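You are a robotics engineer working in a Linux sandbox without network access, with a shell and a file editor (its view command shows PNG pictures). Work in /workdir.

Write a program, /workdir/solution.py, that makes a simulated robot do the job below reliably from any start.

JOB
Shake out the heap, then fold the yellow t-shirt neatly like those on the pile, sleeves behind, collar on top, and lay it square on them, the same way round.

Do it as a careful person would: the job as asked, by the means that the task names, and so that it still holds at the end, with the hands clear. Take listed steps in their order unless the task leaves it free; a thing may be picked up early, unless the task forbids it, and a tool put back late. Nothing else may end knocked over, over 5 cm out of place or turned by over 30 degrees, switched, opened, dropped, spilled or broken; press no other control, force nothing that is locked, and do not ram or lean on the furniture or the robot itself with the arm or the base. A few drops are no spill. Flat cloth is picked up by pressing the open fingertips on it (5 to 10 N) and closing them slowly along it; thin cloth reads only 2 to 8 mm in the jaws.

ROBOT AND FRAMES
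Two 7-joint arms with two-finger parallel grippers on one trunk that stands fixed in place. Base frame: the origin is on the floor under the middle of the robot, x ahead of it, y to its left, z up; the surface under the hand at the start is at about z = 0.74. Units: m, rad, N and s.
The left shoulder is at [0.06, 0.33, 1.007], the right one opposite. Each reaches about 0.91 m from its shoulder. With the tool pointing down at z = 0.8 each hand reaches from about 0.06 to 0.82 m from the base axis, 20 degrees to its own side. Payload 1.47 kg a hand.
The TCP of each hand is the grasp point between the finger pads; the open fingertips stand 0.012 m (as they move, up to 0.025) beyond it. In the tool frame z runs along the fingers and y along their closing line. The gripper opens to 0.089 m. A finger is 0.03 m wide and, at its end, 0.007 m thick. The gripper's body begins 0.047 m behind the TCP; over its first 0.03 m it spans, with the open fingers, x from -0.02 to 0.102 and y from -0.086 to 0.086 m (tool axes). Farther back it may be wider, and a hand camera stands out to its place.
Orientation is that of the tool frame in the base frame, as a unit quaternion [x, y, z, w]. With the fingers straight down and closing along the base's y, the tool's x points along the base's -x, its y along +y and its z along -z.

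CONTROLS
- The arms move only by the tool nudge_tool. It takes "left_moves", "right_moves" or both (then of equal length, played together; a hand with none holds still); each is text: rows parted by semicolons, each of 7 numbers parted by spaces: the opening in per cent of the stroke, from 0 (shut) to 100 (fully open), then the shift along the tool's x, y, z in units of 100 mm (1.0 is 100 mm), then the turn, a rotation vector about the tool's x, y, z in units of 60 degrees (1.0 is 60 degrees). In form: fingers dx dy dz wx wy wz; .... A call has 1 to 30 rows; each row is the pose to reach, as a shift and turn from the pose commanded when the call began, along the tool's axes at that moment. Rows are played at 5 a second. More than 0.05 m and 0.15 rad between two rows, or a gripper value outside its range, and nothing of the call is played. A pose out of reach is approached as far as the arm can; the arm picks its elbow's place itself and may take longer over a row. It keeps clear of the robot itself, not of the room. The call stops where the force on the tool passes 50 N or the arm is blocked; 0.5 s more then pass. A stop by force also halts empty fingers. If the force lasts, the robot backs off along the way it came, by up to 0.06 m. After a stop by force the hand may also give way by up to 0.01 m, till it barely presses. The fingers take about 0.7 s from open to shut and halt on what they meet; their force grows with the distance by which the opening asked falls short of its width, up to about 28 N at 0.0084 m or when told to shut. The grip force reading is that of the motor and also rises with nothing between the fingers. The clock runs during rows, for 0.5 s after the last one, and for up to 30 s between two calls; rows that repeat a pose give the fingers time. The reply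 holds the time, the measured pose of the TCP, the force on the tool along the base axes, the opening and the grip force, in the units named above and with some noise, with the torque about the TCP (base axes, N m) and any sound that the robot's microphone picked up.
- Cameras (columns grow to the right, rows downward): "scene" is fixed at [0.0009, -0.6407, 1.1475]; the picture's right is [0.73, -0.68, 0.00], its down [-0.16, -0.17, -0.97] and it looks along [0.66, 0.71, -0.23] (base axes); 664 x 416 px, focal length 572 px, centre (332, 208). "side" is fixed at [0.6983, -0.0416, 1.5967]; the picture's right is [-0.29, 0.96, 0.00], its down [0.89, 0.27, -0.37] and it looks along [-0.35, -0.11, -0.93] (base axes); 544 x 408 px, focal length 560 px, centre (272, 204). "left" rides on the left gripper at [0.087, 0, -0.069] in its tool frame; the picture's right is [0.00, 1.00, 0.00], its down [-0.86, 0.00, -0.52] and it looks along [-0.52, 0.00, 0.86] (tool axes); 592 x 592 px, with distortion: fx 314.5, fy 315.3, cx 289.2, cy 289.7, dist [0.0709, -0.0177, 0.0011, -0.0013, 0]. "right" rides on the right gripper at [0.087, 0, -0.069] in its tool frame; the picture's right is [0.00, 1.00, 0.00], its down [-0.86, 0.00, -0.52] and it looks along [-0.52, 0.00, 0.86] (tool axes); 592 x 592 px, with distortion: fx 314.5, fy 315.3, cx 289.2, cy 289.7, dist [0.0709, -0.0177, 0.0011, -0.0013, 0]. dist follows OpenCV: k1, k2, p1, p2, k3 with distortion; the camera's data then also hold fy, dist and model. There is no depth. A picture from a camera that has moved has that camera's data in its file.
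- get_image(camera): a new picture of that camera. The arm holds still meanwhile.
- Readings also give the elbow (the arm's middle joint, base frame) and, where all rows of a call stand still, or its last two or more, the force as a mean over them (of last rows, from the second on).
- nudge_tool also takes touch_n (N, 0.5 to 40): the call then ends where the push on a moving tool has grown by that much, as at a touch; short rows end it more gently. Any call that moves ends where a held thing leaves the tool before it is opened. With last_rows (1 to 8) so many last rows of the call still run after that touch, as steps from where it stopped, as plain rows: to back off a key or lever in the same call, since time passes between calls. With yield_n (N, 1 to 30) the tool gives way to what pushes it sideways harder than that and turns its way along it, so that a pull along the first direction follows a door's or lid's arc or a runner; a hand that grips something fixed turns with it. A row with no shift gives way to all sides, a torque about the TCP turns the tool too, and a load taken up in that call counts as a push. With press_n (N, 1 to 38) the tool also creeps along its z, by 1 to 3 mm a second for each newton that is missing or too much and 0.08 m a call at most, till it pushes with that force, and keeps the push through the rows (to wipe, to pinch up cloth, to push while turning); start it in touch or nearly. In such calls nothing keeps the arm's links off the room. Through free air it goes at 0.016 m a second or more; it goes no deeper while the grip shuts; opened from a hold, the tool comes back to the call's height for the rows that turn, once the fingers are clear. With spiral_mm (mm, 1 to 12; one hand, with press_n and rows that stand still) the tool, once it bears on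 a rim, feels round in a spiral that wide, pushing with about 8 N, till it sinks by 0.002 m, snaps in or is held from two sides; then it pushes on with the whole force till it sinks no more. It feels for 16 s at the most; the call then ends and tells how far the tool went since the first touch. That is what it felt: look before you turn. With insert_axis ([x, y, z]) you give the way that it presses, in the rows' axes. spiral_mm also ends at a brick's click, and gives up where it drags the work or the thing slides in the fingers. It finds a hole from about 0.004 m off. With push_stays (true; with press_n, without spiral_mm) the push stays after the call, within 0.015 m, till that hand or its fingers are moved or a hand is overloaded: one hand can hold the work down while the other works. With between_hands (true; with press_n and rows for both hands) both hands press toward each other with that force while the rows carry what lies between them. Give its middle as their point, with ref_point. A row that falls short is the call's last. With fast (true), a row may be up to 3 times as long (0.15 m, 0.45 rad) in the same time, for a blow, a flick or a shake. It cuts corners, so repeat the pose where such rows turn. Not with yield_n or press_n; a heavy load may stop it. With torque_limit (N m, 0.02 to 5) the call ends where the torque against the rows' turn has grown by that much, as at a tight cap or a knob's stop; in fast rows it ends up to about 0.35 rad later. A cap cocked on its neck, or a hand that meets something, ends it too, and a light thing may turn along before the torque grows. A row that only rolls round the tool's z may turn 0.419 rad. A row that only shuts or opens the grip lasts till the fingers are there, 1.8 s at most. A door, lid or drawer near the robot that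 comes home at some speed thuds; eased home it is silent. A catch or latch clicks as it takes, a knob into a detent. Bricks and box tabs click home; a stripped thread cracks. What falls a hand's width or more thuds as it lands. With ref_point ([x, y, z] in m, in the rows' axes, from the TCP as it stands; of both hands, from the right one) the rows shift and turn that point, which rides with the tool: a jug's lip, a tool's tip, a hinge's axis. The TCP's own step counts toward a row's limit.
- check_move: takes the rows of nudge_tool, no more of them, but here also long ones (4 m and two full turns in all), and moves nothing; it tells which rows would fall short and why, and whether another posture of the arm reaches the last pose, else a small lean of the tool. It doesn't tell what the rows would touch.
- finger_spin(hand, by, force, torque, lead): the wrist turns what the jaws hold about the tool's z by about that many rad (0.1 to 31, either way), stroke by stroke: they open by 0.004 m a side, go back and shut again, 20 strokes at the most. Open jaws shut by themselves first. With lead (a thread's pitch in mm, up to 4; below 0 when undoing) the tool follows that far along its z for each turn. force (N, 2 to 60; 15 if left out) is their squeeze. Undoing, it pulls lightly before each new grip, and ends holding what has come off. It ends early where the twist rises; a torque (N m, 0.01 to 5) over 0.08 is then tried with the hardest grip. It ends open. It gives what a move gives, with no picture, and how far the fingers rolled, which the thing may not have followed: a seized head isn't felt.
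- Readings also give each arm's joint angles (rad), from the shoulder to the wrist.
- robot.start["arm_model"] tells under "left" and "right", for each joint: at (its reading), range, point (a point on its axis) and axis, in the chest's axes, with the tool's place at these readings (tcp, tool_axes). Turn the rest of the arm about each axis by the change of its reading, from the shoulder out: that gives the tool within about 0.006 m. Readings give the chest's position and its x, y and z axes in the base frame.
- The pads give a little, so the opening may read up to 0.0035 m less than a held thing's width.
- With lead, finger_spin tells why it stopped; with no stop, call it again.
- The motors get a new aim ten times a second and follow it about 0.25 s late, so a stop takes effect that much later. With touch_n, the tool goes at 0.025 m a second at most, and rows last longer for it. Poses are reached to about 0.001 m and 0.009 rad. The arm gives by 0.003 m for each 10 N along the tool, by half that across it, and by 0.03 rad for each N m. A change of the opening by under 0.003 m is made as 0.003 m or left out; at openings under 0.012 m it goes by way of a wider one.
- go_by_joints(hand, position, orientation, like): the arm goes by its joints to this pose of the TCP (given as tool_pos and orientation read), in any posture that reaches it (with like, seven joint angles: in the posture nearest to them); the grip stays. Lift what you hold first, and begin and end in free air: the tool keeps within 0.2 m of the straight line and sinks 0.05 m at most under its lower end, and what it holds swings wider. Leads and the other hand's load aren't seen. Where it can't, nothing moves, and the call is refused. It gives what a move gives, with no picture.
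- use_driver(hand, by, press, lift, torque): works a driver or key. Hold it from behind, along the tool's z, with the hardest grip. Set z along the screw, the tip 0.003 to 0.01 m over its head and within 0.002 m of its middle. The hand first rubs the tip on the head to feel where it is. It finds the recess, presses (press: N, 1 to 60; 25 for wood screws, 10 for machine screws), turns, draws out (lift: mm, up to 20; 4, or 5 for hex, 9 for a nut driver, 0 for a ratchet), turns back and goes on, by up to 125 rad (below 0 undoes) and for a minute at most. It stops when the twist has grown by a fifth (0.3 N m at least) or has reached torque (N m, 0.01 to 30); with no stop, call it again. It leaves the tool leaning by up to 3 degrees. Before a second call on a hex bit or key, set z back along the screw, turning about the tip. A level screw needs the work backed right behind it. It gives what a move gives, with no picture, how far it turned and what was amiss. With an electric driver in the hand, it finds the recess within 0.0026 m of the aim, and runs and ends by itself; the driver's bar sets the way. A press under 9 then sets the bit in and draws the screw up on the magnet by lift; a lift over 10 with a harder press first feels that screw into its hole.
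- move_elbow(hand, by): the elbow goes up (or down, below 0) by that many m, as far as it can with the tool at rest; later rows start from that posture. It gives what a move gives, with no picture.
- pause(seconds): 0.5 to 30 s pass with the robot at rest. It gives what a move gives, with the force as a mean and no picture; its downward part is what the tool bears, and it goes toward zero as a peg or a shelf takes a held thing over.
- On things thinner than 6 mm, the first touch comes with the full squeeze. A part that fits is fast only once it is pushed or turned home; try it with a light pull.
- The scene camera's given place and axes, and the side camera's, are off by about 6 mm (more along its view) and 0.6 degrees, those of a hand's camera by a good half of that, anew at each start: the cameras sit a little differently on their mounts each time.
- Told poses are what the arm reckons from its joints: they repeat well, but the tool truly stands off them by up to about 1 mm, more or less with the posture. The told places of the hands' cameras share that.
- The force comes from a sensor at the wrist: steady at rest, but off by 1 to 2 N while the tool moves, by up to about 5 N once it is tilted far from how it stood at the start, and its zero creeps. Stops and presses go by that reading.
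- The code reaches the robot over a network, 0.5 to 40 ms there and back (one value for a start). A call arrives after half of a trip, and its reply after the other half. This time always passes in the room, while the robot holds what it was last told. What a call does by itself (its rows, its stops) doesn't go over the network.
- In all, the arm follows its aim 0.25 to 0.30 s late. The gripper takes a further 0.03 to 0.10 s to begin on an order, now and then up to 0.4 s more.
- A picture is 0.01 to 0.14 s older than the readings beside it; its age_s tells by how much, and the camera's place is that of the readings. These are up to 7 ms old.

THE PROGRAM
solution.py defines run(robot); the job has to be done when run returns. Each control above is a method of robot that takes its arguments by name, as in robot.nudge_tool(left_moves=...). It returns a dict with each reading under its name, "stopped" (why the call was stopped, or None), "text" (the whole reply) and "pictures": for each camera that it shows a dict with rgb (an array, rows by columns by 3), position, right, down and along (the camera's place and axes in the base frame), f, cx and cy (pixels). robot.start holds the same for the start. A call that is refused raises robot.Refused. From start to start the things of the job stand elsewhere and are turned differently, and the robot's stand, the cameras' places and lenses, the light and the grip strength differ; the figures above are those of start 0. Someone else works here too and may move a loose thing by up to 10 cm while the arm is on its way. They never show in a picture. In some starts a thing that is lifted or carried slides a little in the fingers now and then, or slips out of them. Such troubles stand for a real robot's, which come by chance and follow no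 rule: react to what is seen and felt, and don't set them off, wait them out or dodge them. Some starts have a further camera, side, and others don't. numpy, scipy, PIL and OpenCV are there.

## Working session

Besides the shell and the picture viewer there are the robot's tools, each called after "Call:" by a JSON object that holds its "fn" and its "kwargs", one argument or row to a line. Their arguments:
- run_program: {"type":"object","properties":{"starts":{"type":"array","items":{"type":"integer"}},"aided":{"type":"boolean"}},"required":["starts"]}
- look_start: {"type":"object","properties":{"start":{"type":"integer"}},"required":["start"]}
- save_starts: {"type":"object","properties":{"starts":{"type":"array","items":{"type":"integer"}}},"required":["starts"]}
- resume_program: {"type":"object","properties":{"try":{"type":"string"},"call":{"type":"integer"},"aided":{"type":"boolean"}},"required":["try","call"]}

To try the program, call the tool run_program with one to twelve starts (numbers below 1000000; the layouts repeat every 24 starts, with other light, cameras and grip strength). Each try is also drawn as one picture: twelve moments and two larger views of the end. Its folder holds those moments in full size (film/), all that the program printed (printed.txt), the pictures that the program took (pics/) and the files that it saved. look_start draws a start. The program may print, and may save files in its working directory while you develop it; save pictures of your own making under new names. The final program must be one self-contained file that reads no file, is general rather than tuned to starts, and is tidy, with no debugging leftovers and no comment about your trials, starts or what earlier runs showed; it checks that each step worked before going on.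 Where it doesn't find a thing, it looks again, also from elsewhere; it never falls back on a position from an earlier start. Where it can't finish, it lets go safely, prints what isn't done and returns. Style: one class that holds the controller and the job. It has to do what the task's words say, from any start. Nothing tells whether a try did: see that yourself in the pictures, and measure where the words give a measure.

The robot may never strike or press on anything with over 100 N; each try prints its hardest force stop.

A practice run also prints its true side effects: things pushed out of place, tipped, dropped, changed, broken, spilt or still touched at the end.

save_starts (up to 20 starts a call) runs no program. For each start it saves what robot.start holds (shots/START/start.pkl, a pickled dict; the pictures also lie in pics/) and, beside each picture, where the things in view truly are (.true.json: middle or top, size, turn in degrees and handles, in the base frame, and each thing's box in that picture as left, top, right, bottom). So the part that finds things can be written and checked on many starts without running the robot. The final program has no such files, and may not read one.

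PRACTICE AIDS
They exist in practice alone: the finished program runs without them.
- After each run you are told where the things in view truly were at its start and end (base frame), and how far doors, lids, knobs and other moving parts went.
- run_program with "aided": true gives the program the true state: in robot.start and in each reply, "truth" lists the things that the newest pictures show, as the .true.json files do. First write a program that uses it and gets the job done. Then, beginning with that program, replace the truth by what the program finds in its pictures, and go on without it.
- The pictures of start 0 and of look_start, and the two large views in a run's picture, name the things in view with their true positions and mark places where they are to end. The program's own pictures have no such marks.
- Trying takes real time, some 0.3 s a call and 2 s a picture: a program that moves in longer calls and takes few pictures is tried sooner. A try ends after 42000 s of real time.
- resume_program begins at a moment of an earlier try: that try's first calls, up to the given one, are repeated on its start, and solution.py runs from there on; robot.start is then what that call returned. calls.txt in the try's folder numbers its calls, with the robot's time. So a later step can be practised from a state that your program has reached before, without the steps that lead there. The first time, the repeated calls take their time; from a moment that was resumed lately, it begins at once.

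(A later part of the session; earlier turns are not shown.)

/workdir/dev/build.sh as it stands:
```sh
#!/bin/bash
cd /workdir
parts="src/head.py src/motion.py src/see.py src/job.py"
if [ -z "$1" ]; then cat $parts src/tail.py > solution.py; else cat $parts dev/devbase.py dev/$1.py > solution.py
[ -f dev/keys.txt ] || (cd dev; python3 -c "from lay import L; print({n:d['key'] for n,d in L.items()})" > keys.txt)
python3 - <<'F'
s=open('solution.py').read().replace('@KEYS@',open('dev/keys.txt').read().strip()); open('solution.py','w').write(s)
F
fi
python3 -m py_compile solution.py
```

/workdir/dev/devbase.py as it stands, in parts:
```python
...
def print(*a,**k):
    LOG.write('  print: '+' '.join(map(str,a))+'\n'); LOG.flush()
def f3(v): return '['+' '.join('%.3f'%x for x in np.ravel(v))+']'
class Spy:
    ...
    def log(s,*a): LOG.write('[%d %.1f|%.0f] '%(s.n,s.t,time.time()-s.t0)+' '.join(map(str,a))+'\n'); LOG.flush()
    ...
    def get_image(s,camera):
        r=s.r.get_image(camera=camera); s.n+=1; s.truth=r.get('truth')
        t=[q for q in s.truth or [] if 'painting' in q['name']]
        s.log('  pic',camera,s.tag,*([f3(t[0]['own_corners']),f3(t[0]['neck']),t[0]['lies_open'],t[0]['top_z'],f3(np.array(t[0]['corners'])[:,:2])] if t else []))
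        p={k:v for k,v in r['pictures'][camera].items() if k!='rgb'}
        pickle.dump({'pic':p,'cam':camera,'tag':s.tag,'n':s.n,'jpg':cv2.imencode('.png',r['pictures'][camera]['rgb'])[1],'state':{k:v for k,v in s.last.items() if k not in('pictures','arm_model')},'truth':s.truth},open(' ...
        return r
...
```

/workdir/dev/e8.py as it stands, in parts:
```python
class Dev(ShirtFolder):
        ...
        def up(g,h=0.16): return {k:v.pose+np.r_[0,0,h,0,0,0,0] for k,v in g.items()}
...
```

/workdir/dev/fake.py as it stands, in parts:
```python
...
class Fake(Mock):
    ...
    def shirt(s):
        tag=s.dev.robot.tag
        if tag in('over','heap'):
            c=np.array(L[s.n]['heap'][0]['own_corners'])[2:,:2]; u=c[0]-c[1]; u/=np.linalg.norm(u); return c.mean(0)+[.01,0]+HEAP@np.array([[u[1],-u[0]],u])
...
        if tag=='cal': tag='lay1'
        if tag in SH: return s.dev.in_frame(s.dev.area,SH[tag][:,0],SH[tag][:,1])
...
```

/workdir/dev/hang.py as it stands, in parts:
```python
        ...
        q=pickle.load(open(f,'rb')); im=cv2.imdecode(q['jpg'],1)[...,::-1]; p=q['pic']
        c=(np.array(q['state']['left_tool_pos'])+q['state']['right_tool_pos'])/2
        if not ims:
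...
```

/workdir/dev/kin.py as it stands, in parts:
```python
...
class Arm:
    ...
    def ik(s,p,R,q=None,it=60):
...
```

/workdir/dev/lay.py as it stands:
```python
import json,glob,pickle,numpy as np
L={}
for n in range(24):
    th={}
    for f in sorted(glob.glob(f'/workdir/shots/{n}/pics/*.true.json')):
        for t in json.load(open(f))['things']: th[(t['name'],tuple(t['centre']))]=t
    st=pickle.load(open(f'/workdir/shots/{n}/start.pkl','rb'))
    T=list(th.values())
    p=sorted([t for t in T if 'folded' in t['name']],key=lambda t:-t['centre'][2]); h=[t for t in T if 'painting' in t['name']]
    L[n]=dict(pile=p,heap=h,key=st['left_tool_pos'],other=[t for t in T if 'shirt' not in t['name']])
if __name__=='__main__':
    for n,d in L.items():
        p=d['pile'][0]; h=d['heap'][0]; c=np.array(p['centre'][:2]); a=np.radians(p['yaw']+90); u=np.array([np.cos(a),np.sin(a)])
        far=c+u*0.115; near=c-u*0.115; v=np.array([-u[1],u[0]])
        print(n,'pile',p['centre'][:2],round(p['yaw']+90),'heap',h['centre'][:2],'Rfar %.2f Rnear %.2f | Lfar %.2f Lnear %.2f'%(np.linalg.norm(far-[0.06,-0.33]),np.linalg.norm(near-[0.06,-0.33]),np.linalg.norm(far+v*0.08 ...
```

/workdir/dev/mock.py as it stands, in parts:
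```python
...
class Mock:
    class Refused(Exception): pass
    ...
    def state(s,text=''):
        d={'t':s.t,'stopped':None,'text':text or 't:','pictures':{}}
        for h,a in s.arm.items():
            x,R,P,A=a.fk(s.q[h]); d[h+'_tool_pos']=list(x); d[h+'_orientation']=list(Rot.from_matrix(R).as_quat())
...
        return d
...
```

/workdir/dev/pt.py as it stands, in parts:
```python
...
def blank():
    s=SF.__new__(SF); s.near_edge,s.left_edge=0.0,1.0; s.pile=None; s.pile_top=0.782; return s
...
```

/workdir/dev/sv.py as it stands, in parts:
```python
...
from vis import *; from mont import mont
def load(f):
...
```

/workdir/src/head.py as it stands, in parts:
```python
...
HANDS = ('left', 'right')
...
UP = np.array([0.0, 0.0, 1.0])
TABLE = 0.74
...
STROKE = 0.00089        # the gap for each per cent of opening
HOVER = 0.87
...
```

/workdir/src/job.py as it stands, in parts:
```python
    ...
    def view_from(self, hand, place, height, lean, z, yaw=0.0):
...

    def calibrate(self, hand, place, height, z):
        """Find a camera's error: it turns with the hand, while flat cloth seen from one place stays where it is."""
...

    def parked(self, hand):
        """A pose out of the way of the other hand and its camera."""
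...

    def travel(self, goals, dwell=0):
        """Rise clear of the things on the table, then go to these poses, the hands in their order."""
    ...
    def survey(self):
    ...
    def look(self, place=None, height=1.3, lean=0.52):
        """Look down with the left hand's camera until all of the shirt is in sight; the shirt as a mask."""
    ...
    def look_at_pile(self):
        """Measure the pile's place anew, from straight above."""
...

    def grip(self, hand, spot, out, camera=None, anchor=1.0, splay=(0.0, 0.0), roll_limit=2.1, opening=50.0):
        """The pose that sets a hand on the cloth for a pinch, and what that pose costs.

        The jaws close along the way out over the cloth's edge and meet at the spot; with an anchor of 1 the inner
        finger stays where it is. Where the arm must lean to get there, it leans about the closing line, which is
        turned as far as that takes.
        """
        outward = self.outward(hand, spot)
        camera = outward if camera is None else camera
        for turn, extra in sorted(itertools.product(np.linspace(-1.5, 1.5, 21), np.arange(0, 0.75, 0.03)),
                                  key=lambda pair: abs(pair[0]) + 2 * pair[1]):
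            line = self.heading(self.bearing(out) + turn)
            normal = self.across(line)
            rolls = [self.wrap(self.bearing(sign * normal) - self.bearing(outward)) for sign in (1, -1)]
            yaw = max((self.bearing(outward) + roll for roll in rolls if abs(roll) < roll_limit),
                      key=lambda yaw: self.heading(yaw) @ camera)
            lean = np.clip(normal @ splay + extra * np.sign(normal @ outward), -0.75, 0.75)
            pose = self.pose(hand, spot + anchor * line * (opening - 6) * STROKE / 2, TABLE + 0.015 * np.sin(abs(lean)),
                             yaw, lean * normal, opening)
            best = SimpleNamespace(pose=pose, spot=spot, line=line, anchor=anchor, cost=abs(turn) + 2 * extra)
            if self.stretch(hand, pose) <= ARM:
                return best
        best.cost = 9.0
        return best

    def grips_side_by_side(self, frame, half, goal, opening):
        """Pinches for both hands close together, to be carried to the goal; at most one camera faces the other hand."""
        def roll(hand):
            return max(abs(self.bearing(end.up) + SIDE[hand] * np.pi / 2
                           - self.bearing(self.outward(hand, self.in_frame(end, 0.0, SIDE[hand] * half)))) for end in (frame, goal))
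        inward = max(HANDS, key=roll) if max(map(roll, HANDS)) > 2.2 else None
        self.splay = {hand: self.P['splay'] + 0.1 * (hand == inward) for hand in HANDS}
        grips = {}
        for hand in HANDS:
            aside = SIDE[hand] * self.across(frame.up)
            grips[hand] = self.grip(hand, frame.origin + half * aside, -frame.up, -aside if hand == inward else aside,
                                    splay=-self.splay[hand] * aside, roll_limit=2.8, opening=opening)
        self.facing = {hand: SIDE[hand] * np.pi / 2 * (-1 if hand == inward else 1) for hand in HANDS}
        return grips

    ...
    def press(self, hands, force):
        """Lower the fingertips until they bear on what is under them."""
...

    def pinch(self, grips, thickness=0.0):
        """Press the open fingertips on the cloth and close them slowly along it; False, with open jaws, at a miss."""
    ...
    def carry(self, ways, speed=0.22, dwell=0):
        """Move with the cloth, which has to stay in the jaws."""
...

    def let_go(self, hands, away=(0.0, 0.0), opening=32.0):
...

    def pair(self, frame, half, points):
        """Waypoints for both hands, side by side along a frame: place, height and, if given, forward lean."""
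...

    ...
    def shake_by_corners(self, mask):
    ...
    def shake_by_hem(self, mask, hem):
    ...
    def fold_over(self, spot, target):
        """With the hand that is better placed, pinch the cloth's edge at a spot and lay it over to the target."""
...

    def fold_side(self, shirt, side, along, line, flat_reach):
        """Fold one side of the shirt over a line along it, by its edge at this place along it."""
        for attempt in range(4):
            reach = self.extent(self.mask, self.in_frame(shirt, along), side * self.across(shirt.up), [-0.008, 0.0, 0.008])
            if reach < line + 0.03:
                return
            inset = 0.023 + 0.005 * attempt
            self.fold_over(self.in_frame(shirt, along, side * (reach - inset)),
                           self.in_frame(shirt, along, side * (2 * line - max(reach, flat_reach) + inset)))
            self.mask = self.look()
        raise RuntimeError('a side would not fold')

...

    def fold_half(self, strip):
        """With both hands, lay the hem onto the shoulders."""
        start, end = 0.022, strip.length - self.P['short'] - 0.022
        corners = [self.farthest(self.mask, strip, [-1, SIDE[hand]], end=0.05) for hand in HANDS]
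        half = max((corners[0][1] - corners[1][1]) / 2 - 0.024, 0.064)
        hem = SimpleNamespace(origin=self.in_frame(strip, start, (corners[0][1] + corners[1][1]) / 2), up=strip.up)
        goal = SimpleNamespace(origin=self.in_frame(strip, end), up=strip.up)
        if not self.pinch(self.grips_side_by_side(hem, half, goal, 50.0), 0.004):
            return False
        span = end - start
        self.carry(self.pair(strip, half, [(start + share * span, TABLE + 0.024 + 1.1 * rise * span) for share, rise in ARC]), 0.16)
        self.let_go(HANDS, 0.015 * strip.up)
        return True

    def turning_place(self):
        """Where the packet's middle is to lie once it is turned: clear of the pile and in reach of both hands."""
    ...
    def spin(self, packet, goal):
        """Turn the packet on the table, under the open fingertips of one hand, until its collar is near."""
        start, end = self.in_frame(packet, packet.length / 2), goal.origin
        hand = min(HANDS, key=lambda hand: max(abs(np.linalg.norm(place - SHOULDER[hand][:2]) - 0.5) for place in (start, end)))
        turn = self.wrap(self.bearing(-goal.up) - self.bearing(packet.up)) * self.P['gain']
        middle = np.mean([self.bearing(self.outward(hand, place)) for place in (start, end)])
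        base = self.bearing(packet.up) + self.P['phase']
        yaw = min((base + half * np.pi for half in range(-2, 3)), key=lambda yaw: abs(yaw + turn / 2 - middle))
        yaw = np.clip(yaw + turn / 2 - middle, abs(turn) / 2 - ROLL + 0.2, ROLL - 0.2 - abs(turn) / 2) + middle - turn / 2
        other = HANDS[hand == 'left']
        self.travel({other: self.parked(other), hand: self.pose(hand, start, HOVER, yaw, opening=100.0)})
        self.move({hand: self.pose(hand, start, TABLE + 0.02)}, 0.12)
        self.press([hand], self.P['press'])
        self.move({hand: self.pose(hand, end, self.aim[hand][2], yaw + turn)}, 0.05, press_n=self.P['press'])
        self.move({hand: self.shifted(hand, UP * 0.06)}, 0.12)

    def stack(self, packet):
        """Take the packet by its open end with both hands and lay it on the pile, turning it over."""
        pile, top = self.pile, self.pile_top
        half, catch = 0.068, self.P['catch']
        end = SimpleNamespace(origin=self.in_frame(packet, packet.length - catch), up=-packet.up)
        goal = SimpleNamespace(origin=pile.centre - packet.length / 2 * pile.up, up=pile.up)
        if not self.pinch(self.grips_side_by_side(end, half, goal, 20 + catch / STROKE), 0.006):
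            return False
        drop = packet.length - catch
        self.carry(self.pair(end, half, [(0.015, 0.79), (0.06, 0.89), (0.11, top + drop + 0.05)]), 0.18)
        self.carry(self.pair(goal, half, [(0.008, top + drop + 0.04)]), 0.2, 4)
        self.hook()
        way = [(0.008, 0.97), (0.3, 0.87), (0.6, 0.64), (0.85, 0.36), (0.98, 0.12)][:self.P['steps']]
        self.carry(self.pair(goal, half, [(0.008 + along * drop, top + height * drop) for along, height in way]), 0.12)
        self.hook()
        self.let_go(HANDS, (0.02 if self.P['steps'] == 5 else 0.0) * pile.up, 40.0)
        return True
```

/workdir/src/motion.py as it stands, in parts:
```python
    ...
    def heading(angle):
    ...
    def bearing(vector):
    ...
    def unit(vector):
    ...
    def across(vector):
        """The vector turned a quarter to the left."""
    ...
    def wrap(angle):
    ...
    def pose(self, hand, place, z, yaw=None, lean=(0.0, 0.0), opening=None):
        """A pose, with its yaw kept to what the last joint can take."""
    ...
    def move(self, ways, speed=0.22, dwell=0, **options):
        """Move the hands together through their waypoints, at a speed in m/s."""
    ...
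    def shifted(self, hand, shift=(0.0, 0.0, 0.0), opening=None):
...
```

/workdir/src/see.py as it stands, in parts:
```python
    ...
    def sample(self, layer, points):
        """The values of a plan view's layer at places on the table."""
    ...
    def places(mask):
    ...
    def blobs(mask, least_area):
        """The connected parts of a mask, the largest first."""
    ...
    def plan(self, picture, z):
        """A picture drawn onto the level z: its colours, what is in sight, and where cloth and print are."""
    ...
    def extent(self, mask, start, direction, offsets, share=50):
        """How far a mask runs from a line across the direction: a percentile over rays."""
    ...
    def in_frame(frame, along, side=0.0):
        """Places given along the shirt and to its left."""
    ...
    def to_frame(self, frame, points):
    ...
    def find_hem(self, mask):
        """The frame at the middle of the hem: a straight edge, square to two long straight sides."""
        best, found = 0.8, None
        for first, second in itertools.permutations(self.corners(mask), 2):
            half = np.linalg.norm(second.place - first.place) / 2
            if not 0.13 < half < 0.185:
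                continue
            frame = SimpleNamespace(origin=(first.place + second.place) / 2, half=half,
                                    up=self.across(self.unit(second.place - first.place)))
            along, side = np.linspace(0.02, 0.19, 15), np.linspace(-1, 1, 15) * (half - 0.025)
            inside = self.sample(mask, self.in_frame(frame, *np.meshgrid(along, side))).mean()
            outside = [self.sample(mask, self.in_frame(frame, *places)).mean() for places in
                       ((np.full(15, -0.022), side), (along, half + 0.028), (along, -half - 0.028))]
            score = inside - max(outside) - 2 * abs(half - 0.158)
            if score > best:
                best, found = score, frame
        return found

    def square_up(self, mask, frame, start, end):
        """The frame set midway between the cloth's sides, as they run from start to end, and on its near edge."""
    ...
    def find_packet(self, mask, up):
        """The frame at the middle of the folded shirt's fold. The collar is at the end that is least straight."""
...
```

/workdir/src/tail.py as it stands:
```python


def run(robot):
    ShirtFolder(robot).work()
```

```bash
cd /workdir; python3 - <<'E'
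s=open('src/job.py').read()
a=s.index('    def fold_side(self'); b=s.index('    def fold_half(')
s=s[:a]+'''    def fold_side(self, shirt, side, along, line, flat):
        """Fold one side of the shirt over a line along it, by the edge that lay at this place when it was flat.

        Earlier folds swing the cloth round the neck; the edge is taken where it is now and laid as from where it was.
        """
        aside = side * self.across(shirt.up)
        rays = [-0.008, 0.0, 0.008]
        edge = self.in_frame(shirt, along) + self.extent(flat, self.in_frame(shirt, along), aside, rays) * aside
        sleeve = along > shirt.length / 2
        pivot = self.in_frame(shirt, 0.86 * shirt.length if sleeve else along, side * 0.06)
        for attempt in range(4):
            if self.extent(self.mask, self.in_frame(shirt, along), aside, rays) < line + 0.03:
                return
            swing = self.shoulder_angle(self.mask, shirt, pivot, side) - self.shoulder_angle(flat, shirt, pivot, side)
            way = self.heading(self.bearing(edge - pivot) + side * np.clip(swing, 0, 0.35) * sleeve * self.P['swing'])
            reach = self.extent(self.mask, pivot, way, rays) - 0.023 - 0.005 * attempt
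            was = self.to_frame(shirt, pivot + reach * self.unit(edge - pivot))
            self.fold_over(pivot + reach * way, self.in_frame(shirt, was[0], 2 * side * line - was[1]))
            self.mask = self.look()
        raise RuntimeError('a side would not fold')

    def shoulder_angle(self, mask, shirt, pivot, side):
        """The angle from the way to the collar, at which a circle round the pivot meets the shoulder."""
        angles = np.arange(0.6, 2.4, 0.01)
        circle = pivot + 0.115 * self.heading(self.bearing(shirt.up) + side * angles).T
        return angles[np.argmax(self.sample(mask, circle))]

    def fold_sides(self, shirt):
        half, flat = self.pile.width / 2 - 0.003, self.mask
        for along in (0.024, self.P['sleeve'] * shirt.length):
            for side in (-1, 1):
                self.robot.tag = ('hem%d' if along < 0.1 else 'side%d') % side
                self.fold_side(shirt, side, along, half, flat)

'''+s[b:]
s=s.replace("splay=(0.0, 0.0), roll_limit=2.1, opening=50.0):","splay=(0.0, 0.0), roll_limit=2.1, opening=50.0, tilt=0.0):")
s=s.replace("yaw, lean * normal, opening)","yaw, lean * normal - tilt * line, opening)")
s=s.replace("def grips_side_by_side(self, frame, half, goal, opening):","def grips_side_by_side(self, frame, half, goal, opening, tilt=0.0):")
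s=s.replace("roll_limit=2.8, opening=opening)","roll_limit=2.8, opening=opening, tilt=tilt)")
a=s.index('    def stack(')
s=s[:a]+'''    def stack(self, packet):
        """Take the packet by its open end with both hands and lay it on the pile, turning it over."""
        pile, top = self.pile, self.pile_top
        half, catch = 0.064, self.P['catch']
        middle = self.in_frame(packet, packet.length / 2)
        ends = [packet.length / 2 + self.extent(self.mask, middle, packet.up, side * np.linspace(half - 0.012, half + 0.008, 7))
                for side in (-1, 1)]
        left, right = (self.in_frame(packet, end - catch, side * half) for end, side in zip(ends, (-1, 1)))
        end = SimpleNamespace(origin=(left + right) / 2, up=-self.across(self.unit(left - right)))
        goal = SimpleNamespace(origin=pile.centre - packet.length / 2 * pile.up, up=pile.up)
        print('ends', ends, packet.length)
        if not self.pinch(self.grips_side_by_side(end, half, goal, 22 + catch / STROKE, self.P['tilt']), 0.008):
            return False
        drop = np.mean(ends) - catch
        self.carry(self.pair(end, half, [(0.015, 0.79), (0.06, 0.89), (0.11, top + drop + 0.05)]), 0.18)
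        self.carry(self.pair(goal, half, [(-0.004, top + drop + 0.04)]), 0.2, 4)
        self.hook()
        way = [(-0.02, 0.95), (0.25, 0.85), (0.55, 0.66), (0.82, 0.4), (1.0, self.P['low'])]
        self.carry(self.pair(goal, half, [(along * drop, top + height * drop) for along, height in way]), 0.12)
        self.hook()
        self.let_go(HANDS, 0.02 * pile.up, 36.0)
        return True

    def slide(self, start, end, turn, force):
        """Shift and turn the packet on the pile under the right hand's open fingertips."""
        yaw = self.bearing(self.pile.up)
        self.travel({'left': self.parked('left'), 'right': self.pose('right', start, HOVER + 0.02, yaw, opening=100.0)})
        self.move({'right': self.pose('right', start, self.pile_top + 0.022)}, 0.12)
        self.press(['right'], force)
        self.move({'right': self.pose('right', end, self.aim['right'][2], yaw + turn)}, 0.03, press_n=force)
        self.move({'right': self.shifted('right', UP * 0.06)}, 0.12)
'''
s=s.replace("turn = self.wrap(self.bearing(-goal.up) - self.bearing(packet.up)) * self.P['gain']","turn = self.wrap(self.bearing(-goal.up) - self.bearing(packet.up)) * 1.05")
open('src/job.py','w').write(s)
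s=open('src/see.py').read()
s=s.replace("along, side = np.linspace(0.02, 0.19, 15)","along, side = np.linspace(0.02, 0.14, 15)")
open('src/see.py','w').write(s)
s=open('dev/devbase.py').read()
s=s.replace("if t else []))","if t else []),*([f3([*q['centre'],q['yaw']]) for q in s.truth or [] if 'folded' in q['name']] if s.tag in('pile','end','slid') else []))")
open('dev/devbase.py','w').write(s)
E
cat > dev/e9.py <<'E'
KEYS=@KEYS@
ORDER=[0,1,2,3,5,8,10,12,13,14,19,20]
class Dev(ShirtFolder):
    def hook(s):
        s.robot.tag='hang'; s.robot.get_image(camera='scene')
    def work(s):
        k=s.robot.start['left_tool_pos']; n=min(KEYS,key=lambda n:np.linalg.norm(np.array(KEYS[n])-k)); i=ORDER.index(n) if n in ORDER else n%12
        s.P=dict(splay=0.1,fling=0.45,sleeve=0.72,swing=[1.0,1.3][i%2],short=0.012,press=[7.5,9][i//2%2],phase=[0,np.pi/2][i//6],catch=[0.025,0.032][i//3%2],tilt=[0.2,0.2,0.08][i%3],low=[0.14,0.2][i%2],slide=[4,6,8][i%3])
        print('layout',n,s.P)
        s.robot.tag='over'; heap=s.survey(); print(s.near_edge,s.left_edge,s.pile,s.area)
        s.robot.tag='calr'; s.calibrate('right',s.pile.centre,1.2,s.pile_top); s.look_at_pile(); print(s.camera_error,s.pile)
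        for attempt in range(3):
            s.robot.tag='heap'; m=s.look(heap-[0.02,0],1.2,0.3)
            if s.shake_by_corners(m): break
        s.robot.tag='cal'; s.calibrate('left',s.in_frame(s.area,0.2),1.3,TABLE+0.005); print(s.camera_error)
        for attempt in range(4):
            s.robot.tag='lay1'; m=s.look(); hem=s.find_hem(m)
            if hem is None: s.shake_by_corners(m); continue
            hem=s.square_up(m,hem,0.03,0.14); print(hem)
            if s.shake_by_hem(m,hem): break
        s.robot.tag='lay2'; s.mask=m=s.look(); shirt=s.square_up(m,s.find_hem(m),0.05,0.22); print(shirt)
        s.fold_sides(shirt)
        for attempt in range(3):
            strip=s.square_up(s.mask,shirt,0.03,0.37); print(strip)
            if s.fold_half(strip): break
            s.mask=s.look()
        else: return
        s.robot.tag='half'; s.mask=m=s.look(s.in_frame(strip,0.28),1.25,0.4); packet=s.find_packet(m,strip.up); print(packet)
        s.goal=goal=s.turning_place(); print('goal',goal)
        for attempt in range(5):
            if packet.up@goal.up>-0.88: s.spin(packet,goal)
            else:
                s.robot.tag='pile'; s.look_at_pile(); print(s.pile)
                if s.stack(packet): break
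            s.robot.tag='turned'; s.mask=m=s.look(goal.origin-[0.02,0],1.25,0.3); packet=s.find_packet(m,-goal.up); print(packet)
        s.robot.tag='end'; s.view_from('right',s.pile.centre,1.2,0.25,0.8); s.robot.get_image(camera='scene')
        s.slide(s.pile.centre,s.pile.centre+[0.02,-0.02],0.1,s.P['slide'])
        s.robot.tag='slid'; s.view_from('right',s.pile.centre,1.2,0.25,0.8)
E
dev/build.sh e9; cat dev/fake.py | head -70
```

```text
from mock import *
import cv2,os
from lay import L
EDGE={0:(.33,.26),1:(.526,.2),12:(.23,.258),13:(.334,.306),14:(.534,.254),16:(.436,.26),2:(.674,.212),20:(.434,.208),3:(.534,.262),5:(.478,.216),8:(.736,.258),9:(.386,.208),10:(.68,.21),4:(.5,.21)}
PILE={14:((.77,-.16),28),22:((.70,-.30),-33)}
HEAP=np.array([(0,.125),(.03,.075),(.06,.08),(.085,0),(.06,-.07),(.035,-.09),(0,-.125),(-.09,-.05),(-.07,.02),(-.075,.07)])
def sym(p): p=np.array(p,float); return np.r_[p,p[::-1]*[1,-1]]
SH={'lay1':sym([(0,.16),(.25,.16),(.31,.24),(.3,.14)]),'lay2':sym([(0,.16),(.27,.16),(.265,.2),(.32,.245),(.385,.14),(.44,.055),(.425,0)]),
    'side':sym([(0,.09),(.42,.09),(.44,.055),(.425,0)]),'half':sym([(.22,.09),(.42,.09),(.44,.055),(.425,0)])}
SH['side1']=SH['side']
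HF=sym([(0,.09),(.2,.12),(.27,.15),(.265,.2),(.32,.235),(.385,.14),(.44,.055),(.425,0)])
SH['hem-1']=np.r_[SH['lay2'][:7],HF[8:]]; SH['hem1']=HF; SH['side-1']=np.r_[HF[:8],SH['side'][4:]]
class Fake(Mock):
    def __init__(s,n):
        super().__init__(n); s.n=n; d=L[n]
        s.pc,a=PILE[n] if n in PILE else (d['pile'][0]['centre'][:2],d['pile'][0]['yaw']+90); s.pc=np.array(s.pc); s.pa=np.radians(a)
        s.le,s.ne=EDGE.get(n,(s.pc[1]+0.68,0.25)); s.state_fn=None
    def shirt(s):
        tag=s.dev.robot.tag
        if tag in('over','heap'):
            c=np.array(L[s.n]['heap'][0]['own_corners'])[2:,:2]; u=c[0]-c[1]; u/=np.linalg.norm(u); return c.mean(0)+[.01,0]+HEAP@np.array([[u[1],-u[0]],u])
        if tag in ('turned','pile'): return s.dev.in_frame(s.dev.goal,.33-SH['half'][:,0],SH['half'][:,1])
        if tag=='cal': tag='lay1'
        if tag in SH: return s.dev.in_frame(s.dev.area,SH[tag][:,0],SH[tag][:,1])
    def get_image(s,camera):
        if camera not in s.arm: return {'pictures':{camera:{'rgb':np.zeros((4,4,3),np.uint8)}}}
        x,R,_,_=s.arm[camera].fk(s.q[camera]); c,sn=np.cos(np.radians(31.2)),np.sin(np.radians(31.2))
        p=dict(position=x+R@[.087,0,-.069],right=R@[0,1.,0],down=R@[-c,0,-sn],along=R@[-sn,0,c],f=314.5,cx=289.2,cy=289.7)
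        def px(P,z):
            d=np.c_[P,np.full(len(P),z)]-p['position']; w=np.maximum(d@p['along'],.05); return np.int32(np.c_[p['cx']+p['f']*(d@p['right'])/w,p['cy']+p['f']*(d@p['down'])/w]*16)
        im=np.full((592,592,3),190,np.uint8); fill=lambda P,z,col:cv2.fillPoly(im,[px(np.array(P),z)],col,cv2.LINE_AA,4)
        fill([(s.ne,s.le),(1.1,s.le),(1.1,-.9),(s.ne,-.9)],.74,(100,100,100))
        sh=s.shirt()
        if sh is not None: fill(sh,.745,(235,220,110))
        M=np.array([[np.cos(s.pa),np.sin(s.pa)],[-np.sin(s.pa),np.cos(s.pa)]]); sq=np.array([(1,1),(1,-1),(-1,-1),(-1,1)])
        fill(s.pc+sq*[.11,.09]@M,.782,(235,220,110))
        for i in range(5):
            for j in range(5): fill(s.pc+(sq*.009+[-.056+(i-2)*.018,(j-2)*.018])@M,.782,(220,100,100) if (i+j)%2 else (120,140,220))
        p['rgb']=im; return {'pictures':{camera:p},'truth':None}
def trial(n):
    os.makedirs('/tmp/mock/%d'%n,exist_ok=True); os.chdir('/tmp/mock/%d'%n); os.system('rm -f log.txt *.pkl')
    g={}; exec(compile(open('/workdir/solution.py').read(),'/workdir/solution.py','exec'),g); m=Fake(n)
    init=g['Dev'].__init__
    def hook(self,r): init(self,r); m.dev=self
    g['Dev'].__init__=hook; g['run'](m); txt=open('log.txt').read()
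    a=getattr(m.dev,'area',None)
    return '%d t=%.0f calls=%d clear=%.3f %s area %s\n'%(n,m.t,m.calls,m.minclear,sorted(set(c for c,_ in m.note)),a and (a.origin.round(2),round(np.degrees(m.dev.bearing(a.up)))))+''.join(l[:200]+'\n' for l in txt.split('\n') if '>>' in l)+(txt[txt.index('Traceback'):][-600:] if 'Traceback' in txt else '')
if __name__=='__main__':
    from multiprocessing import Pool
    with Pool(2) as P:
        for r in P.imap(trial,[int(a) for a in sys.argv[1:]] or range(24)): print(r,end='')
```

```bash
cd /workdir; cat dev/mock.py
```

```text
import numpy as np, pickle, json, glob, sys
from scipy.spatial.transform import Rotation as Rot
from kin import Arm
def segdist(a,b,c,d):
    t=np.linspace(0,1,12)[:,None]; return np.linalg.norm((a+(b-a)*t)[:,None]-(c+(d-c)*t)[None],axis=2).min()
class Mock:
    class Refused(Exception): pass
    def __init__(s,n,truth=None,pics=None):
        s.start=pickle.load(open(f'/workdir/shots/{n}/start.pkl','rb'))
        th={}
        for f in sorted(glob.glob(f'/workdir/shots/{n}/pics/*.true.json')):
            for t in json.load(open(f))['things']: th[(t['name'],tuple(t['centre']))]=t
        s.start['truth']=list(th.values()); s.truth=truth; s.pics=pics
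        s.arm={h:Arm(h,s.start) for h in('left','right')}; s.q={h:s.arm[h].at.copy() for h in s.arm}
        s.t=0; s.gap={h:0.089 for h in s.arm}; s.nshot=0; s.minclear=9; s.calls=0; s.note=[]
    def state(s,text=''):
        d={'t':s.t,'stopped':None,'text':text or 't:','pictures':{}}
        for h,a in s.arm.items():
            x,R,P,A=a.fk(s.q[h]); d[h+'_tool_pos']=list(x); d[h+'_orientation']=list(Rot.from_matrix(R).as_quat())
            d[h+'_force']=[0,0,20]; d[h+'_finger_gap']=max(s.gap[h],0.004); d[h+'_grip_force']=20*(s.gap[h]<0.003); d[h+'_joint angles']=list(s.q[h]); d[h+'_elbow']=list(P[3])
        return d
    def caps(s,h):
        x,R,P,A=s.arm[h].fk(s.q[h]); T=lambda v:x+R@np.array(v)
        return [(P[0]-[0,0,0.27],P[0],0.065),(P[0],P[3],0.06),(P[3],P[5],0.055),(P[5],P[6],0.05),(P[6],T([0,0,-0.08]),0.045),
                (T([0,-0.06,-0.05]),T([0,0.06,-0.05]),0.025),(T([0,0,-0.1]),T([0.087,0,-0.07]),0.02),(T([0,0,-0.05]),T([0,0,0.02]),0.018)]
    def nudge_tool(s,left_moves=None,right_moves=None,fast=False,**kw):
        s.calls+=1
        mv={h:np.array([[float(v) for v in r.split()] for r in m.split(';')]) for h,m in(('left',left_moves),('right',right_moves)) if m}
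        n=len(next(iter(mv.values()))); assert n<=30 and all(len(m)==n for m in mv.values())
        k=3 if fast else 1; P0={h:s.arm[h].fk(s.q[h])[:2] for h in mv}
        for h,m in mv.items():
            assert m[:,0].min()>=0 and m[:,0].max()<=100
            d=np.linalg.norm(np.diff(np.r_[np.zeros((1,3)),m[:,1:4]*0.1],axis=0),axis=1)
            r=Rot.from_rotvec(np.r_[np.zeros((1,3)),m[:,4:]*np.pi/3]); a=(r[:-1].inv()*r[1:]).magnitude()
            if d.max()>0.05*k or a.max()>0.15*k: raise s.Refused('step %.3f %.3f'%(d.max(),a.max()))
        for i in range(n):
            for h,m in mv.items():
                x,R=P0[h]; p=x+R@m[i,1:4]*0.1; Rr=R@Rot.from_rotvec(m[i,4:]*np.pi/3).as_matrix()
                q,e=s.arm[h].ik(p,Rr,s.q[h]); s.q[h]=q; s.gap[h]=m[i,0]*0.00089
                if e>0.004 or abs(q[6])>3.05:
                    return s.state('%s hand out of reach, short by: row %d e=%.3f q=%s p=%s'%(h,i,e,q.round(2),p.round(3)))
            c=min(segdist(a,b,c,d)-r1-r2 for a,b,r1 in s.caps('left') for c,d,r2 in s.caps('right'))
            if c<0.02: s.note.append((s.calls,round(c,3)))
            s.minclear=min(s.minclear,c)
            s.t+=0.2
        s.t+=0.5
        return s.state()
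    def pause(s,seconds): s.t+=seconds; return s.state()
    def get_image(s,camera):
        s.nshot+=1
        return {'pictures':{camera:{}},'truth':s.truth(s) if s.truth else s.start['truth']}
```

```bash
cd /workdir; cat >> dev/mock.py <<'E'
    def go_by_joints(s,hand,position,orientation,like):
        s.calls+=1; q,e=s.arm[hand].ik(np.array(position),Rot.from_quat(orientation).as_matrix(),like,150)
        if e>0.004 or abs(q[6])>3.05: raise s.Refused('ik %.3f %s'%(e,q.round(2)))
        s.q[hand]=q; s.t+=2.5; return s.state()
E
cd dev; OMP_NUM_THREADS=1 timeout 500 python3 fake.py 0 1 2 3 5 8 10 12 13 14 19 20
```

```text
0 t=250 calls=137 clear=0.007 [94, 95, 96, 97, 98, 99, 119, 120, 121, 122, 123, 124, 125] area (array([0.33, 0.06]), 0)
1 t=240 calls=133 clear=0.007 [90, 91, 92, 93, 94, 115, 116, 117, 118, 119, 120, 121, 122] area (array([0.31, 0.24]), 0)
2 t=245 calls=135 clear=0.007 [92, 93, 94, 95, 96, 117, 118, 119, 120, 121, 122, 123, 124] area (array([0.32, 0.46]), -23)
3 t=240 calls=133 clear=0.007 [90, 91, 92, 93, 94, 115, 116, 117, 118, 119, 120, 121] area (array([0.33, 0.23]), 0)
5 t=240 calls=133 clear=0.007 [90, 91, 92, 93, 94, 95, 115, 116, 117, 118, 119, 120, 121] area (array([0.31, 0.22]), -11)
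8 t=240 calls=133 clear=0.007 [115, 116, 117, 118, 119, 120, 121, 122] area (array([0.35, 0.54]), -20)
10 t=240 calls=133 clear=0.007 [90, 91, 92, 93, 94, 115, 116, 117, 118, 119, 120, 121, 122] area (array([0.32, 0.45]), -11)
12 t=256 calls=139 clear=0.007 [94, 95, 96, 97, 98, 99, 121, 122, 123, 124, 125, 126] area (array([ 0.33, -0.05]), 0)
13 t=251 calls=137 clear=0.007 [94, 95, 96, 97, 98, 119, 120, 121, 122, 123, 124, 125] area (array([0.36, 0.03]), 0)
14 t=240 calls=133 clear=0.007 [90, 91, 92, 93, 94, 115, 116, 117, 118, 119, 120, 121] area (array([0.33, 0.18]), 0)
19 t=240 calls=133 clear=0.007 [90, 91, 92, 93, 94, 115, 116, 117, 118, 119, 121] area (array([0.32, 0.2 ]), 0)
20 t=245 calls=135 clear=0.005 [92, 93, 94, 95, 96, 97, 117, 118, 119, 120, 121, 122, 123] area (array([0.32, 0.09]), 0)
```

```bash
cd /workdir/dev; cat > q3.py <<'E'
from pt import *
import re
for n in (2,3,5,10,12,14):
    d=f'/workdir/runs/013_start{n}'; s=blank(); s.near_edge=0.27; s.left_edge=float(open(d+'/log.txt').read().split('print: ')[2].split()[1])
    def mask(tag):
        v=s.plan(load(sorted(glob.glob(d+'/shot*_%s.pkl'%tag))[0])['pic'],0.745); return max(s.blobs(v.cloth,0.02),key=lambda m:s.places(m)[:,1].mean())
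    flat=mask('lay2'); now=mask('hem1'); sh=s.square_up(flat,s.find_hem(flat),0.05,0.22)
    out=[]
    for side in(-1,1):
        pv=s.in_frame(sh,0.86*sh.length,side*0.06); a0,a1=s.shoulder_angle(flat,sh,pv,side),s.shoulder_angle(now,sh,pv,side)
        al=0.72*sh.length; aside=side*s.across(sh.up); edge=s.in_frame(sh,al)+s.extent(flat,s.in_frame(sh,al),aside,[-.008,0,.008])*aside
        way=s.heading(s.bearing(edge-pv)+side*(a1-a0)); r=s.extent(now,pv,way,[-.008,0,.008])
        out.append('%.2f %.2f r0 %.3f r %.3f spot %s was %s'%(a0,a1-a0,np.linalg.norm(edge-pv),r,s.to_frame(sh,pv+(r-.023)*way).round(3),s.to_frame(sh,pv+(r-.023)*s.unit(edge-pv)).round(3)))
    print(n,*out,sep=' | ')
E
python3 q3.py
```

```text
2 | 1.42 0.30 r0 0.154 r 0.163 spot [ 0.288 -0.166] was [ 0.324 -0.188] | 1.45 0.32 r0 0.168 r 0.170 spot [0.286 0.173] was [0.326 0.197]
3 | 1.64 0.09 r0 0.141 r 0.139 spot [ 0.32  -0.159] was [ 0.329 -0.164] | 1.49 0.25 r0 0.166 r 0.173 spot [0.291 0.181] was [0.324 0.199]
5 | 1.49 0.30 r0 0.150 r 0.146 spot [ 0.3   -0.152] was [ 0.331 -0.172] | 1.48 0.39 r0 0.155 r 0.155 spot [0.287 0.152] was [0.329 0.181]
10 | 1.43 0.30 r0 0.135 r 0.136 spot [ 0.283 -0.143] was [ 0.311 -0.162] | 1.44 0.24 r0 0.165 r 0.165 spot [0.28  0.177] was [0.31  0.193]
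12 | 1.48 0.30 r0 0.161 r 0.165 spot [ 0.283 -0.17 ] was [ 0.32  -0.191] | 1.48 0.32 r0 0.158 r 0.155 spot [0.287 0.16 ] was [0.323 0.182]
14 | 1.54 0.30 r0 0.189 r 0.192 spot [ 0.281 -0.196] was [ 0.326 -0.22 ] | 1.49 0.28 r0 0.153 r 0.150 spot [0.299 0.157] was [0.33  0.176]
```

```bash
cd /workdir; sed -i 's/swing=\[1.0,1.3\]/swing=[1.0,0.8]/' dev/e9.py; dev/build.sh e9
```

```text
(no output)
```

Call:
{"fn": "run_program", "kwargs": {
  "starts": [24,25,26,27,29,32,34,36,37,38,43,44],
  "aided": true
}}

```text
start 24: the program ran to its end; ended at 303 s after 175 calls; force stops 0; side effects: none; picture: runs/015_start24/film.png
truly, at the start (base frame, m): yellow painting t-shirt middle [0.581, -0.052, 0.772], its own corners (two of the hem, then the upper outer ends) [[0.66, -0.063, 0.741], [0.587, -0.057, 0.741], [0.551, 0.054, 0.741], [0.621, -0.138, 0.741]], the middle of its top edge [0.503, -0.015, 0.745], 21% lying open; folded yellow t-shirt middle [0.646, -0.321, 0.771], turned -99.0 degrees; folded yellow t-shirt middle [0.656, -0.324, 0.75], turned -101.0 degrees; white wavy ring middle [0.59, -0.567, 0.745], turned -38.0 degrees
truly, at the end (base frame, m): yellow painting t-shirt middle [0.634, -0.304, 0.798], its own corners (two of the hem, then the upper outer ends) [[0.745, -0.337, 0.821], [0.73, -0.367, 0.795], [0.604, -0.336, 0.799], [0.619, -0.336, 0.787]], the middle of its top edge [0.709, -0.284, 0.814], 26% lying open; folded yellow t-shirt middle [0.646, -0.321, 0.771], turned -99.0 degrees; folded yellow t-shirt middle [0.656, -0.324, 0.75], turned -101.0 degrees; white wavy ring middle [0.59, -0.567, 0.745], turned -38.0 degrees

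start 25: the program ran to its end; ended at 276 s after 157 calls; force stops 0; side effects: paint tee is still touched; picture: runs/015_start25/film.png
truly, at the start (base frame, m): yellow painting t-shirt middle [0.463, 0.067, 0.772], its own corners (two of the hem, then the upper outer ends) [[0.542, 0.062, 0.741], [0.469, 0.063, 0.741], [0.426, 0.171, 0.741], [0.508, -0.016, 0.741]], the middle of its top edge [0.383, 0.1, 0.745], 21% lying open; folded yellow t-shirt middle [0.613, -0.133, 0.771], turned -107.0 degrees; folded yellow t-shirt middle [0.623, -0.132, 0.75], turned -109.0 degrees; white wavy ring middle [0.54, -0.368, 0.745], turned -38.0 degrees; white wavy ring middle [0.66, -0.367, 0.745], turned -83.0 degrees
truly, at the end (base frame, m): yellow painting t-shirt middle [0.647, 0.217, 0.82], its own corners (two of the hem, then the upper outer ends) [[0.634, 0.232, 0.989], [0.628, 0.175, 1.007], [0.61, 0.252, 0.756], [0.64, 0.224, 0.753]], the middle of its top edge [0.53, 0.22, 0.742], 21% lying open; folded yellow t-shirt middle [0.613, -0.133, 0.771], turned -107.0 degrees; folded yellow t-shirt middle [0.623, -0.132, 0.75], turned -109.0 degrees
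ERR RuntimeError('the shirt slipped out of the fingers')

start 26: the program ran to its end; ended at 295 s after 167 calls; force stops 0; side effects: none; picture: runs/015_start26/film.png
truly, at the start (base frame, m): yellow painting t-shirt middle [0.519, 0.292, 0.772], its own corners (two of the hem, then the upper outer ends) [[0.594, 0.268, 0.741], [0.524, 0.287, 0.741], [0.508, 0.403, 0.741], [0.542, 0.201, 0.741]], the middle of its top edge [0.449, 0.343, 0.745], 21% lying open; folded yellow t-shirt middle [0.654, 0.011, 0.771], turned -114.0 degrees; folded yellow t-shirt middle [0.664, 0.016, 0.75], turned -116.0 degrees; white wavy ring middle [0.54, -0.218, 0.745], turned -38.0 degrees; white wavy ring middle [0.66, -0.217, 0.745], turned -83.0 degrees
truly, at the end (base frame, m): yellow painting t-shirt middle [0.642, -0.001, 0.786], its own corners (two of the hem, then the upper outer ends) [[0.567, 0.11, 0.762], [0.728, 0.053, 0.79], [0.651, 0.023, 0.792], [0.544, 0.098, 0.742]], the middle of its top edge [0.69, 0.099, 0.771], 37% lying open; folded yellow t-shirt middle [0.655, 0.011, 0.771], turned -114.0 degrees; folded yellow t-shirt middle [0.664, 0.016, 0.75], turned -116.0 degrees; white wavy ring middle [0.54, -0.218, 0.745], turned -38.0 degrees; white wavy ring middle [0.66, -0.217, 0.745], turned -83.0 degrees

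start 27: the program ran to its end; ended at 280 s after 162 calls; force stops 0; side effects: none; picture: runs/015_start27/film.png
truly, at the start (base frame, m): yellow painting t-shirt middle [0.519, 0.137, 0.772], its own corners (two of the hem, then the upper outer ends) [[0.593, 0.109, 0.741], [0.523, 0.131, 0.741], [0.513, 0.247, 0.741], [0.538, 0.044, 0.741]], the middle of its top edge [0.451, 0.191, 0.745], 20% lying open; folded yellow t-shirt middle [0.655, -0.157, 0.771], turned -93.0 degrees; folded yellow t-shirt middle [0.665, -0.158, 0.75], turned -96.0 degrees; white wavy ring middle [0.59, -0.368, 0.745], turned -38.0 degrees
truly, at the end (base frame, m): yellow painting t-shirt middle [0.626, -0.19, 0.799], its own corners (two of the hem, then the upper outer ends) [[0.749, -0.135, 0.792], [0.743, -0.189, 0.792], [0.639, -0.212, 0.797], [0.628, -0.225, 0.812]], the middle of its top edge [0.636, -0.282, 0.796], 29% lying open; folded yellow t-shirt middle [0.655, -0.158, 0.771], turned -93.0 degrees; folded yellow t-shirt middle [0.665, -0.158, 0.75], turned -96.0 degrees; white wavy ring middle [0.59, -0.368, 0.745], turned -38.0 degrees; white wavy ring middle [0.71, -0.367, 0.745], turned -83.0 degrees

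start 29: the program ran to its end; ended at 292 s after 163 calls; force stops 0; side effects: none; picture: runs/015_start29/film.png
truly, at the start (base frame, m): yellow painting t-shirt middle [0.483, 0.07, 0.772], its own corners (two of the hem, then the upper outer ends) [[0.562, 0.063, 0.741], [0.489, 0.066, 0.741], [0.448, 0.175, 0.741], [0.526, -0.014, 0.741]], the middle of its top edge [0.403, 0.105, 0.745], 21% lying open
truly, at the end (base frame, m): yellow painting t-shirt middle [0.713, -0.165, 0.796], its own corners (two of the hem, then the upper outer ends) [[0.813, -0.193, 0.793], [0.709, -0.074, 0.75], [0.673, -0.246, 0.787], [0.702, -0.176, 0.796]], the middle of its top edge [0.807, -0.223, 0.783], 27% lying open; folded yellow t-shirt middle [0.713, -0.182, 0.771], turned -107.0 degrees; folded yellow t-shirt middle [0.723, -0.18, 0.75], turned -110.0 degrees; white wavy ring middle [0.66, -0.417, 0.745], turned -83.0 degrees; white wavy ring middle [0.54, -0.417, 0.745], turned -38.0 degrees

start 32: the program ran to its end; ended at 257 s after 146 calls; force stops 0; side effects: none; picture: runs/015_start32/film.png
truly, at the start (base frame, m): yellow painting t-shirt middle [0.565, 0.359, 0.772], its own corners (two of the hem, then the upper outer ends) [[0.643, 0.375, 0.741], [0.573, 0.357, 0.741], [0.502, 0.45, 0.741], [0.631, 0.291, 0.741]], the middle of its top edge [0.479, 0.369, 0.745], 20% lying open; folded yellow t-shirt middle [0.538, 0.064, 0.771], turned -69.0 degrees; folded yellow t-shirt middle [0.546, 0.072, 0.75], turned -72.0 degrees; white wavy ring middle [0.59, -0.168, 0.745], turned -38.0 degrees
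truly, at the end (base frame, m): yellow painting t-shirt middle [0.552, 0.477, 0.748], its own corners (two of the hem, then the upper outer ends) [[0.333, 0.534, 0.756], [0.35, 0.562, 0.758], [0.633, 0.432, 0.761], [0.623, 0.443, 0.75]], the middle of its top edge [0.738, 0.405, 0.742], 52% lying open; orange wavy ring middle [0.59, -0.293, 0.745], turned -97.0 degrees

start 34: the program ran to its end; ended at 296 s after 166 calls; force stops 0; side effects: none; picture: runs/015_start34/film.png
truly, at the start (base frame, m): yellow painting t-shirt middle [0.463, 0.297, 0.772], its own corners (two of the hem, then the upper outer ends) [[0.54, 0.278, 0.741], [0.469, 0.292, 0.741], [0.446, 0.406, 0.741], [0.493, 0.207, 0.741]], the middle of its top edge [0.39, 0.344, 0.745], 20% lying open; folded yellow t-shirt middle [0.602, 0.001, 0.771], turned -100.0 degrees; folded yellow t-shirt middle [0.612, -0.002, 0.75], turned -102.0 degrees; white wavy ring middle [0.54, -0.218, 0.745], turned -38.0 degrees
truly, at the end (base frame, m): yellow painting t-shirt middle [0.589, -0.028, 0.798], its own corners (two of the hem, then the upper outer ends) [[0.646, 0.014, 0.784], [0.689, -0.033, 0.792], [0.599, -0.028, 0.794], [0.586, -0.003, 0.813]], the middle of its top edge [0.7, -0.023, 0.798], 26% lying open; folded yellow t-shirt middle [0.602, 0.0, 0.771], turned -100.0 degrees; folded yellow t-shirt middle [0.612, -0.002, 0.75], turned -102.0 degrees; white wavy ring middle [0.54, -0.218, 0.745], turned -38.0 degrees; white wavy ring middle [0.66, -0.217, 0.745], turned -83.0 degrees

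start 36: the program ran to its end; ended at 300 s after 171 calls; force stops 0; side effects: none; picture: runs/015_start36/film.png
truly, at the start (base frame, m): yellow painting t-shirt middle [0.63, -0.202, 0.772], its own corners (two of the hem, then the upper outer ends) [[0.706, -0.224, 0.741], [0.635, -0.207, 0.741], [0.617, -0.092, 0.741], [0.656, -0.293, 0.741]], the middle of its top edge [0.559, -0.152, 0.745], 20% lying open; folded yellow t-shirt middle [0.642, -0.446, 0.771], turned -73.0 degrees; folded yellow t-shirt middle [0.651, -0.435, 0.75], turned -76.0 degrees
truly, at the end (base frame, m): yellow painting t-shirt middle [0.605, -0.42, 0.8], its own corners (two of the hem, then the upper outer ends) [[0.712, -0.371, 0.795], [0.735, -0.428, 0.799], [0.655, -0.435, 0.792], [0.582, -0.388, 0.807]], the middle of its top edge [0.6, -0.336, 0.797], 28% lying open; folded yellow t-shirt middle [0.642, -0.446, 0.771], turned -73.0 degrees; folded yellow t-shirt middle [0.651, -0.435, 0.75], turned -76.0 degrees; white wavy ring middle [0.59, -0.668, 0.745], turned -38.0 degrees

start 37: the program ran to its end; ended at 284 s after 166 calls; force stops 0; side effects: none; picture: runs/015_start37/film.png
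truly, at the start (base frame, m): yellow painting t-shirt middle [0.56, -0.119, 0.772], its own corners (two of the hem, then the upper outer ends) [[0.637, -0.099, 0.741], [0.567, -0.121, 0.741], [0.493, -0.031, 0.741], [0.628, -0.184, 0.741]], the middle of its top edge [0.473, -0.112, 0.745], 20% lying open; folded yellow t-shirt middle [0.592, -0.341, 0.771], turned -105.0 degrees; folded yellow t-shirt middle [0.601, -0.341, 0.75], turned -107.0 degrees; white wavy ring middle [0.64, -0.568, 0.745], turned -38.0 degrees
truly, at the end (base frame, m): yellow painting t-shirt middle [0.593, -0.324, 0.793], its own corners (two of the hem, then the upper outer ends) [[0.612, -0.446, 0.788], [0.576, -0.348, 0.783], [0.616, -0.221, 0.748], [0.596, -0.372, 0.787]], the middle of its top edge [0.53, -0.418, 0.786], 29% lying open; folded yellow t-shirt middle [0.592, -0.341, 0.771], turned -105.0 degrees; folded yellow t-shirt middle [0.601, -0.341, 0.75], turned -107.0 degrees; white wavy ring middle [0.64, -0.568, 0.745], turned -38.0 degrees

start 38: the program ran to its end; ended at 295 s after 169 calls; force stops 0; side effects: none; picture: runs/015_start38/film.png
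truly, at the start (base frame, m): yellow painting t-shirt middle [0.596, 0.122, 0.772], its own corners (two of the hem, then the upper outer ends) [[0.671, 0.097, 0.741], [0.601, 0.117, 0.741], [0.587, 0.233, 0.741], [0.618, 0.031, 0.741]], the middle of its top edge [0.526, 0.174, 0.745], 21% lying open
truly, at the end (base frame, m): yellow painting t-shirt middle [0.759, -0.194, 0.799], its own corners (two of the hem, then the upper outer ends) [[0.82, -0.103, 0.807], [0.855, -0.138, 0.797], [0.749, -0.156, 0.799], [0.707, -0.177, 0.812]], the middle of its top edge [0.836, -0.204, 0.803], 25% lying open; folded yellow t-shirt middle [0.762, -0.161, 0.771], turned -61.0 degrees; folded yellow t-shirt middle [0.768, -0.157, 0.75], turned -64.0 degrees; white wavy ring middle [0.71, -0.367, 0.745], turned -83.0 degrees; white wavy ring middle [0.59, -0.368, 0.745], turned -38.0 degrees

start 43: the program ran to its end; ended at 199 s after 110 calls; force stops 0; side effects: paint tee is still touched; picture: runs/015_start43/film.png
truly, at the start (base frame, m): yellow painting t-shirt middle [0.544, 0.034, 0.772], its own corners (two of the hem, then the upper outer ends) [[0.621, 0.015, 0.741], [0.55, 0.029, 0.741], [0.526, 0.143, 0.741], [0.574, -0.056, 0.741]], the middle of its top edge [0.471, 0.08, 0.745], 21% lying open; folded yellow t-shirt middle [0.742, -0.193, 0.771], turned -94.0 degrees; folded yellow t-shirt middle [0.752, -0.194, 0.75], turned -96.0 degrees
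truly, at the end (base frame, m): yellow painting t-shirt middle [0.669, 0.207, 0.754], its own corners (two of the hem, then the upper outer ends) [[0.738, 0.18, 0.75], [0.771, 0.259, 0.765], [0.691, 0.175, 0.755], [0.685, 0.163, 0.754]], the middle of its top edge [0.783, 0.206, 0.743], 27% lying open; folded yellow t-shirt middle [0.752, -0.194, 0.75], turned -96.0 degrees; folded yellow t-shirt middle [0.742, -0.193, 0.771], turned -94.0 degrees
ERR RuntimeError('the shirt slipped out of the fingers')

start 44: the program ran to its end; ended at 284 s after 163 calls; force stops 0; side effects: none; picture: runs/015_start44/film.png
truly, at the start (base frame, m): yellow painting t-shirt middle [0.472, 0.014, 0.772], its own corners (two of the hem, then the upper outer ends) [[0.55, 0.028, 0.741], [0.479, 0.011, 0.741], [0.411, 0.106, 0.741], [0.536, -0.056, 0.741]], the middle of its top edge [0.386, 0.026, 0.745], 20% lying open; folded yellow t-shirt middle [0.544, -0.257, 0.771], turned -123.0 degrees; folded yellow t-shirt middle [0.552, -0.255, 0.75], turned -126.0 degrees; white wavy ring middle [0.54, -0.467, 0.745], turned -38.0 degrees
truly, at the end (base frame, m): yellow painting t-shirt middle [0.544, -0.261, 0.795], its own corners (two of the hem, then the upper outer ends) [[0.644, -0.308, 0.796], [0.614, -0.33, 0.791], [0.526, -0.249, 0.786], [0.531, -0.287, 0.792]], the middle of its top edge [0.62, -0.321, 0.791], 26% lying open; folded yellow t-shirt middle [0.544, -0.257, 0.771], turned -123.0 degrees; folded yellow t-shirt middle [0.552, -0.255, 0.75], turned -126.0 degrees; white wavy ring middle [0.54, -0.467, 0.745], turned -38.0 degrees
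```

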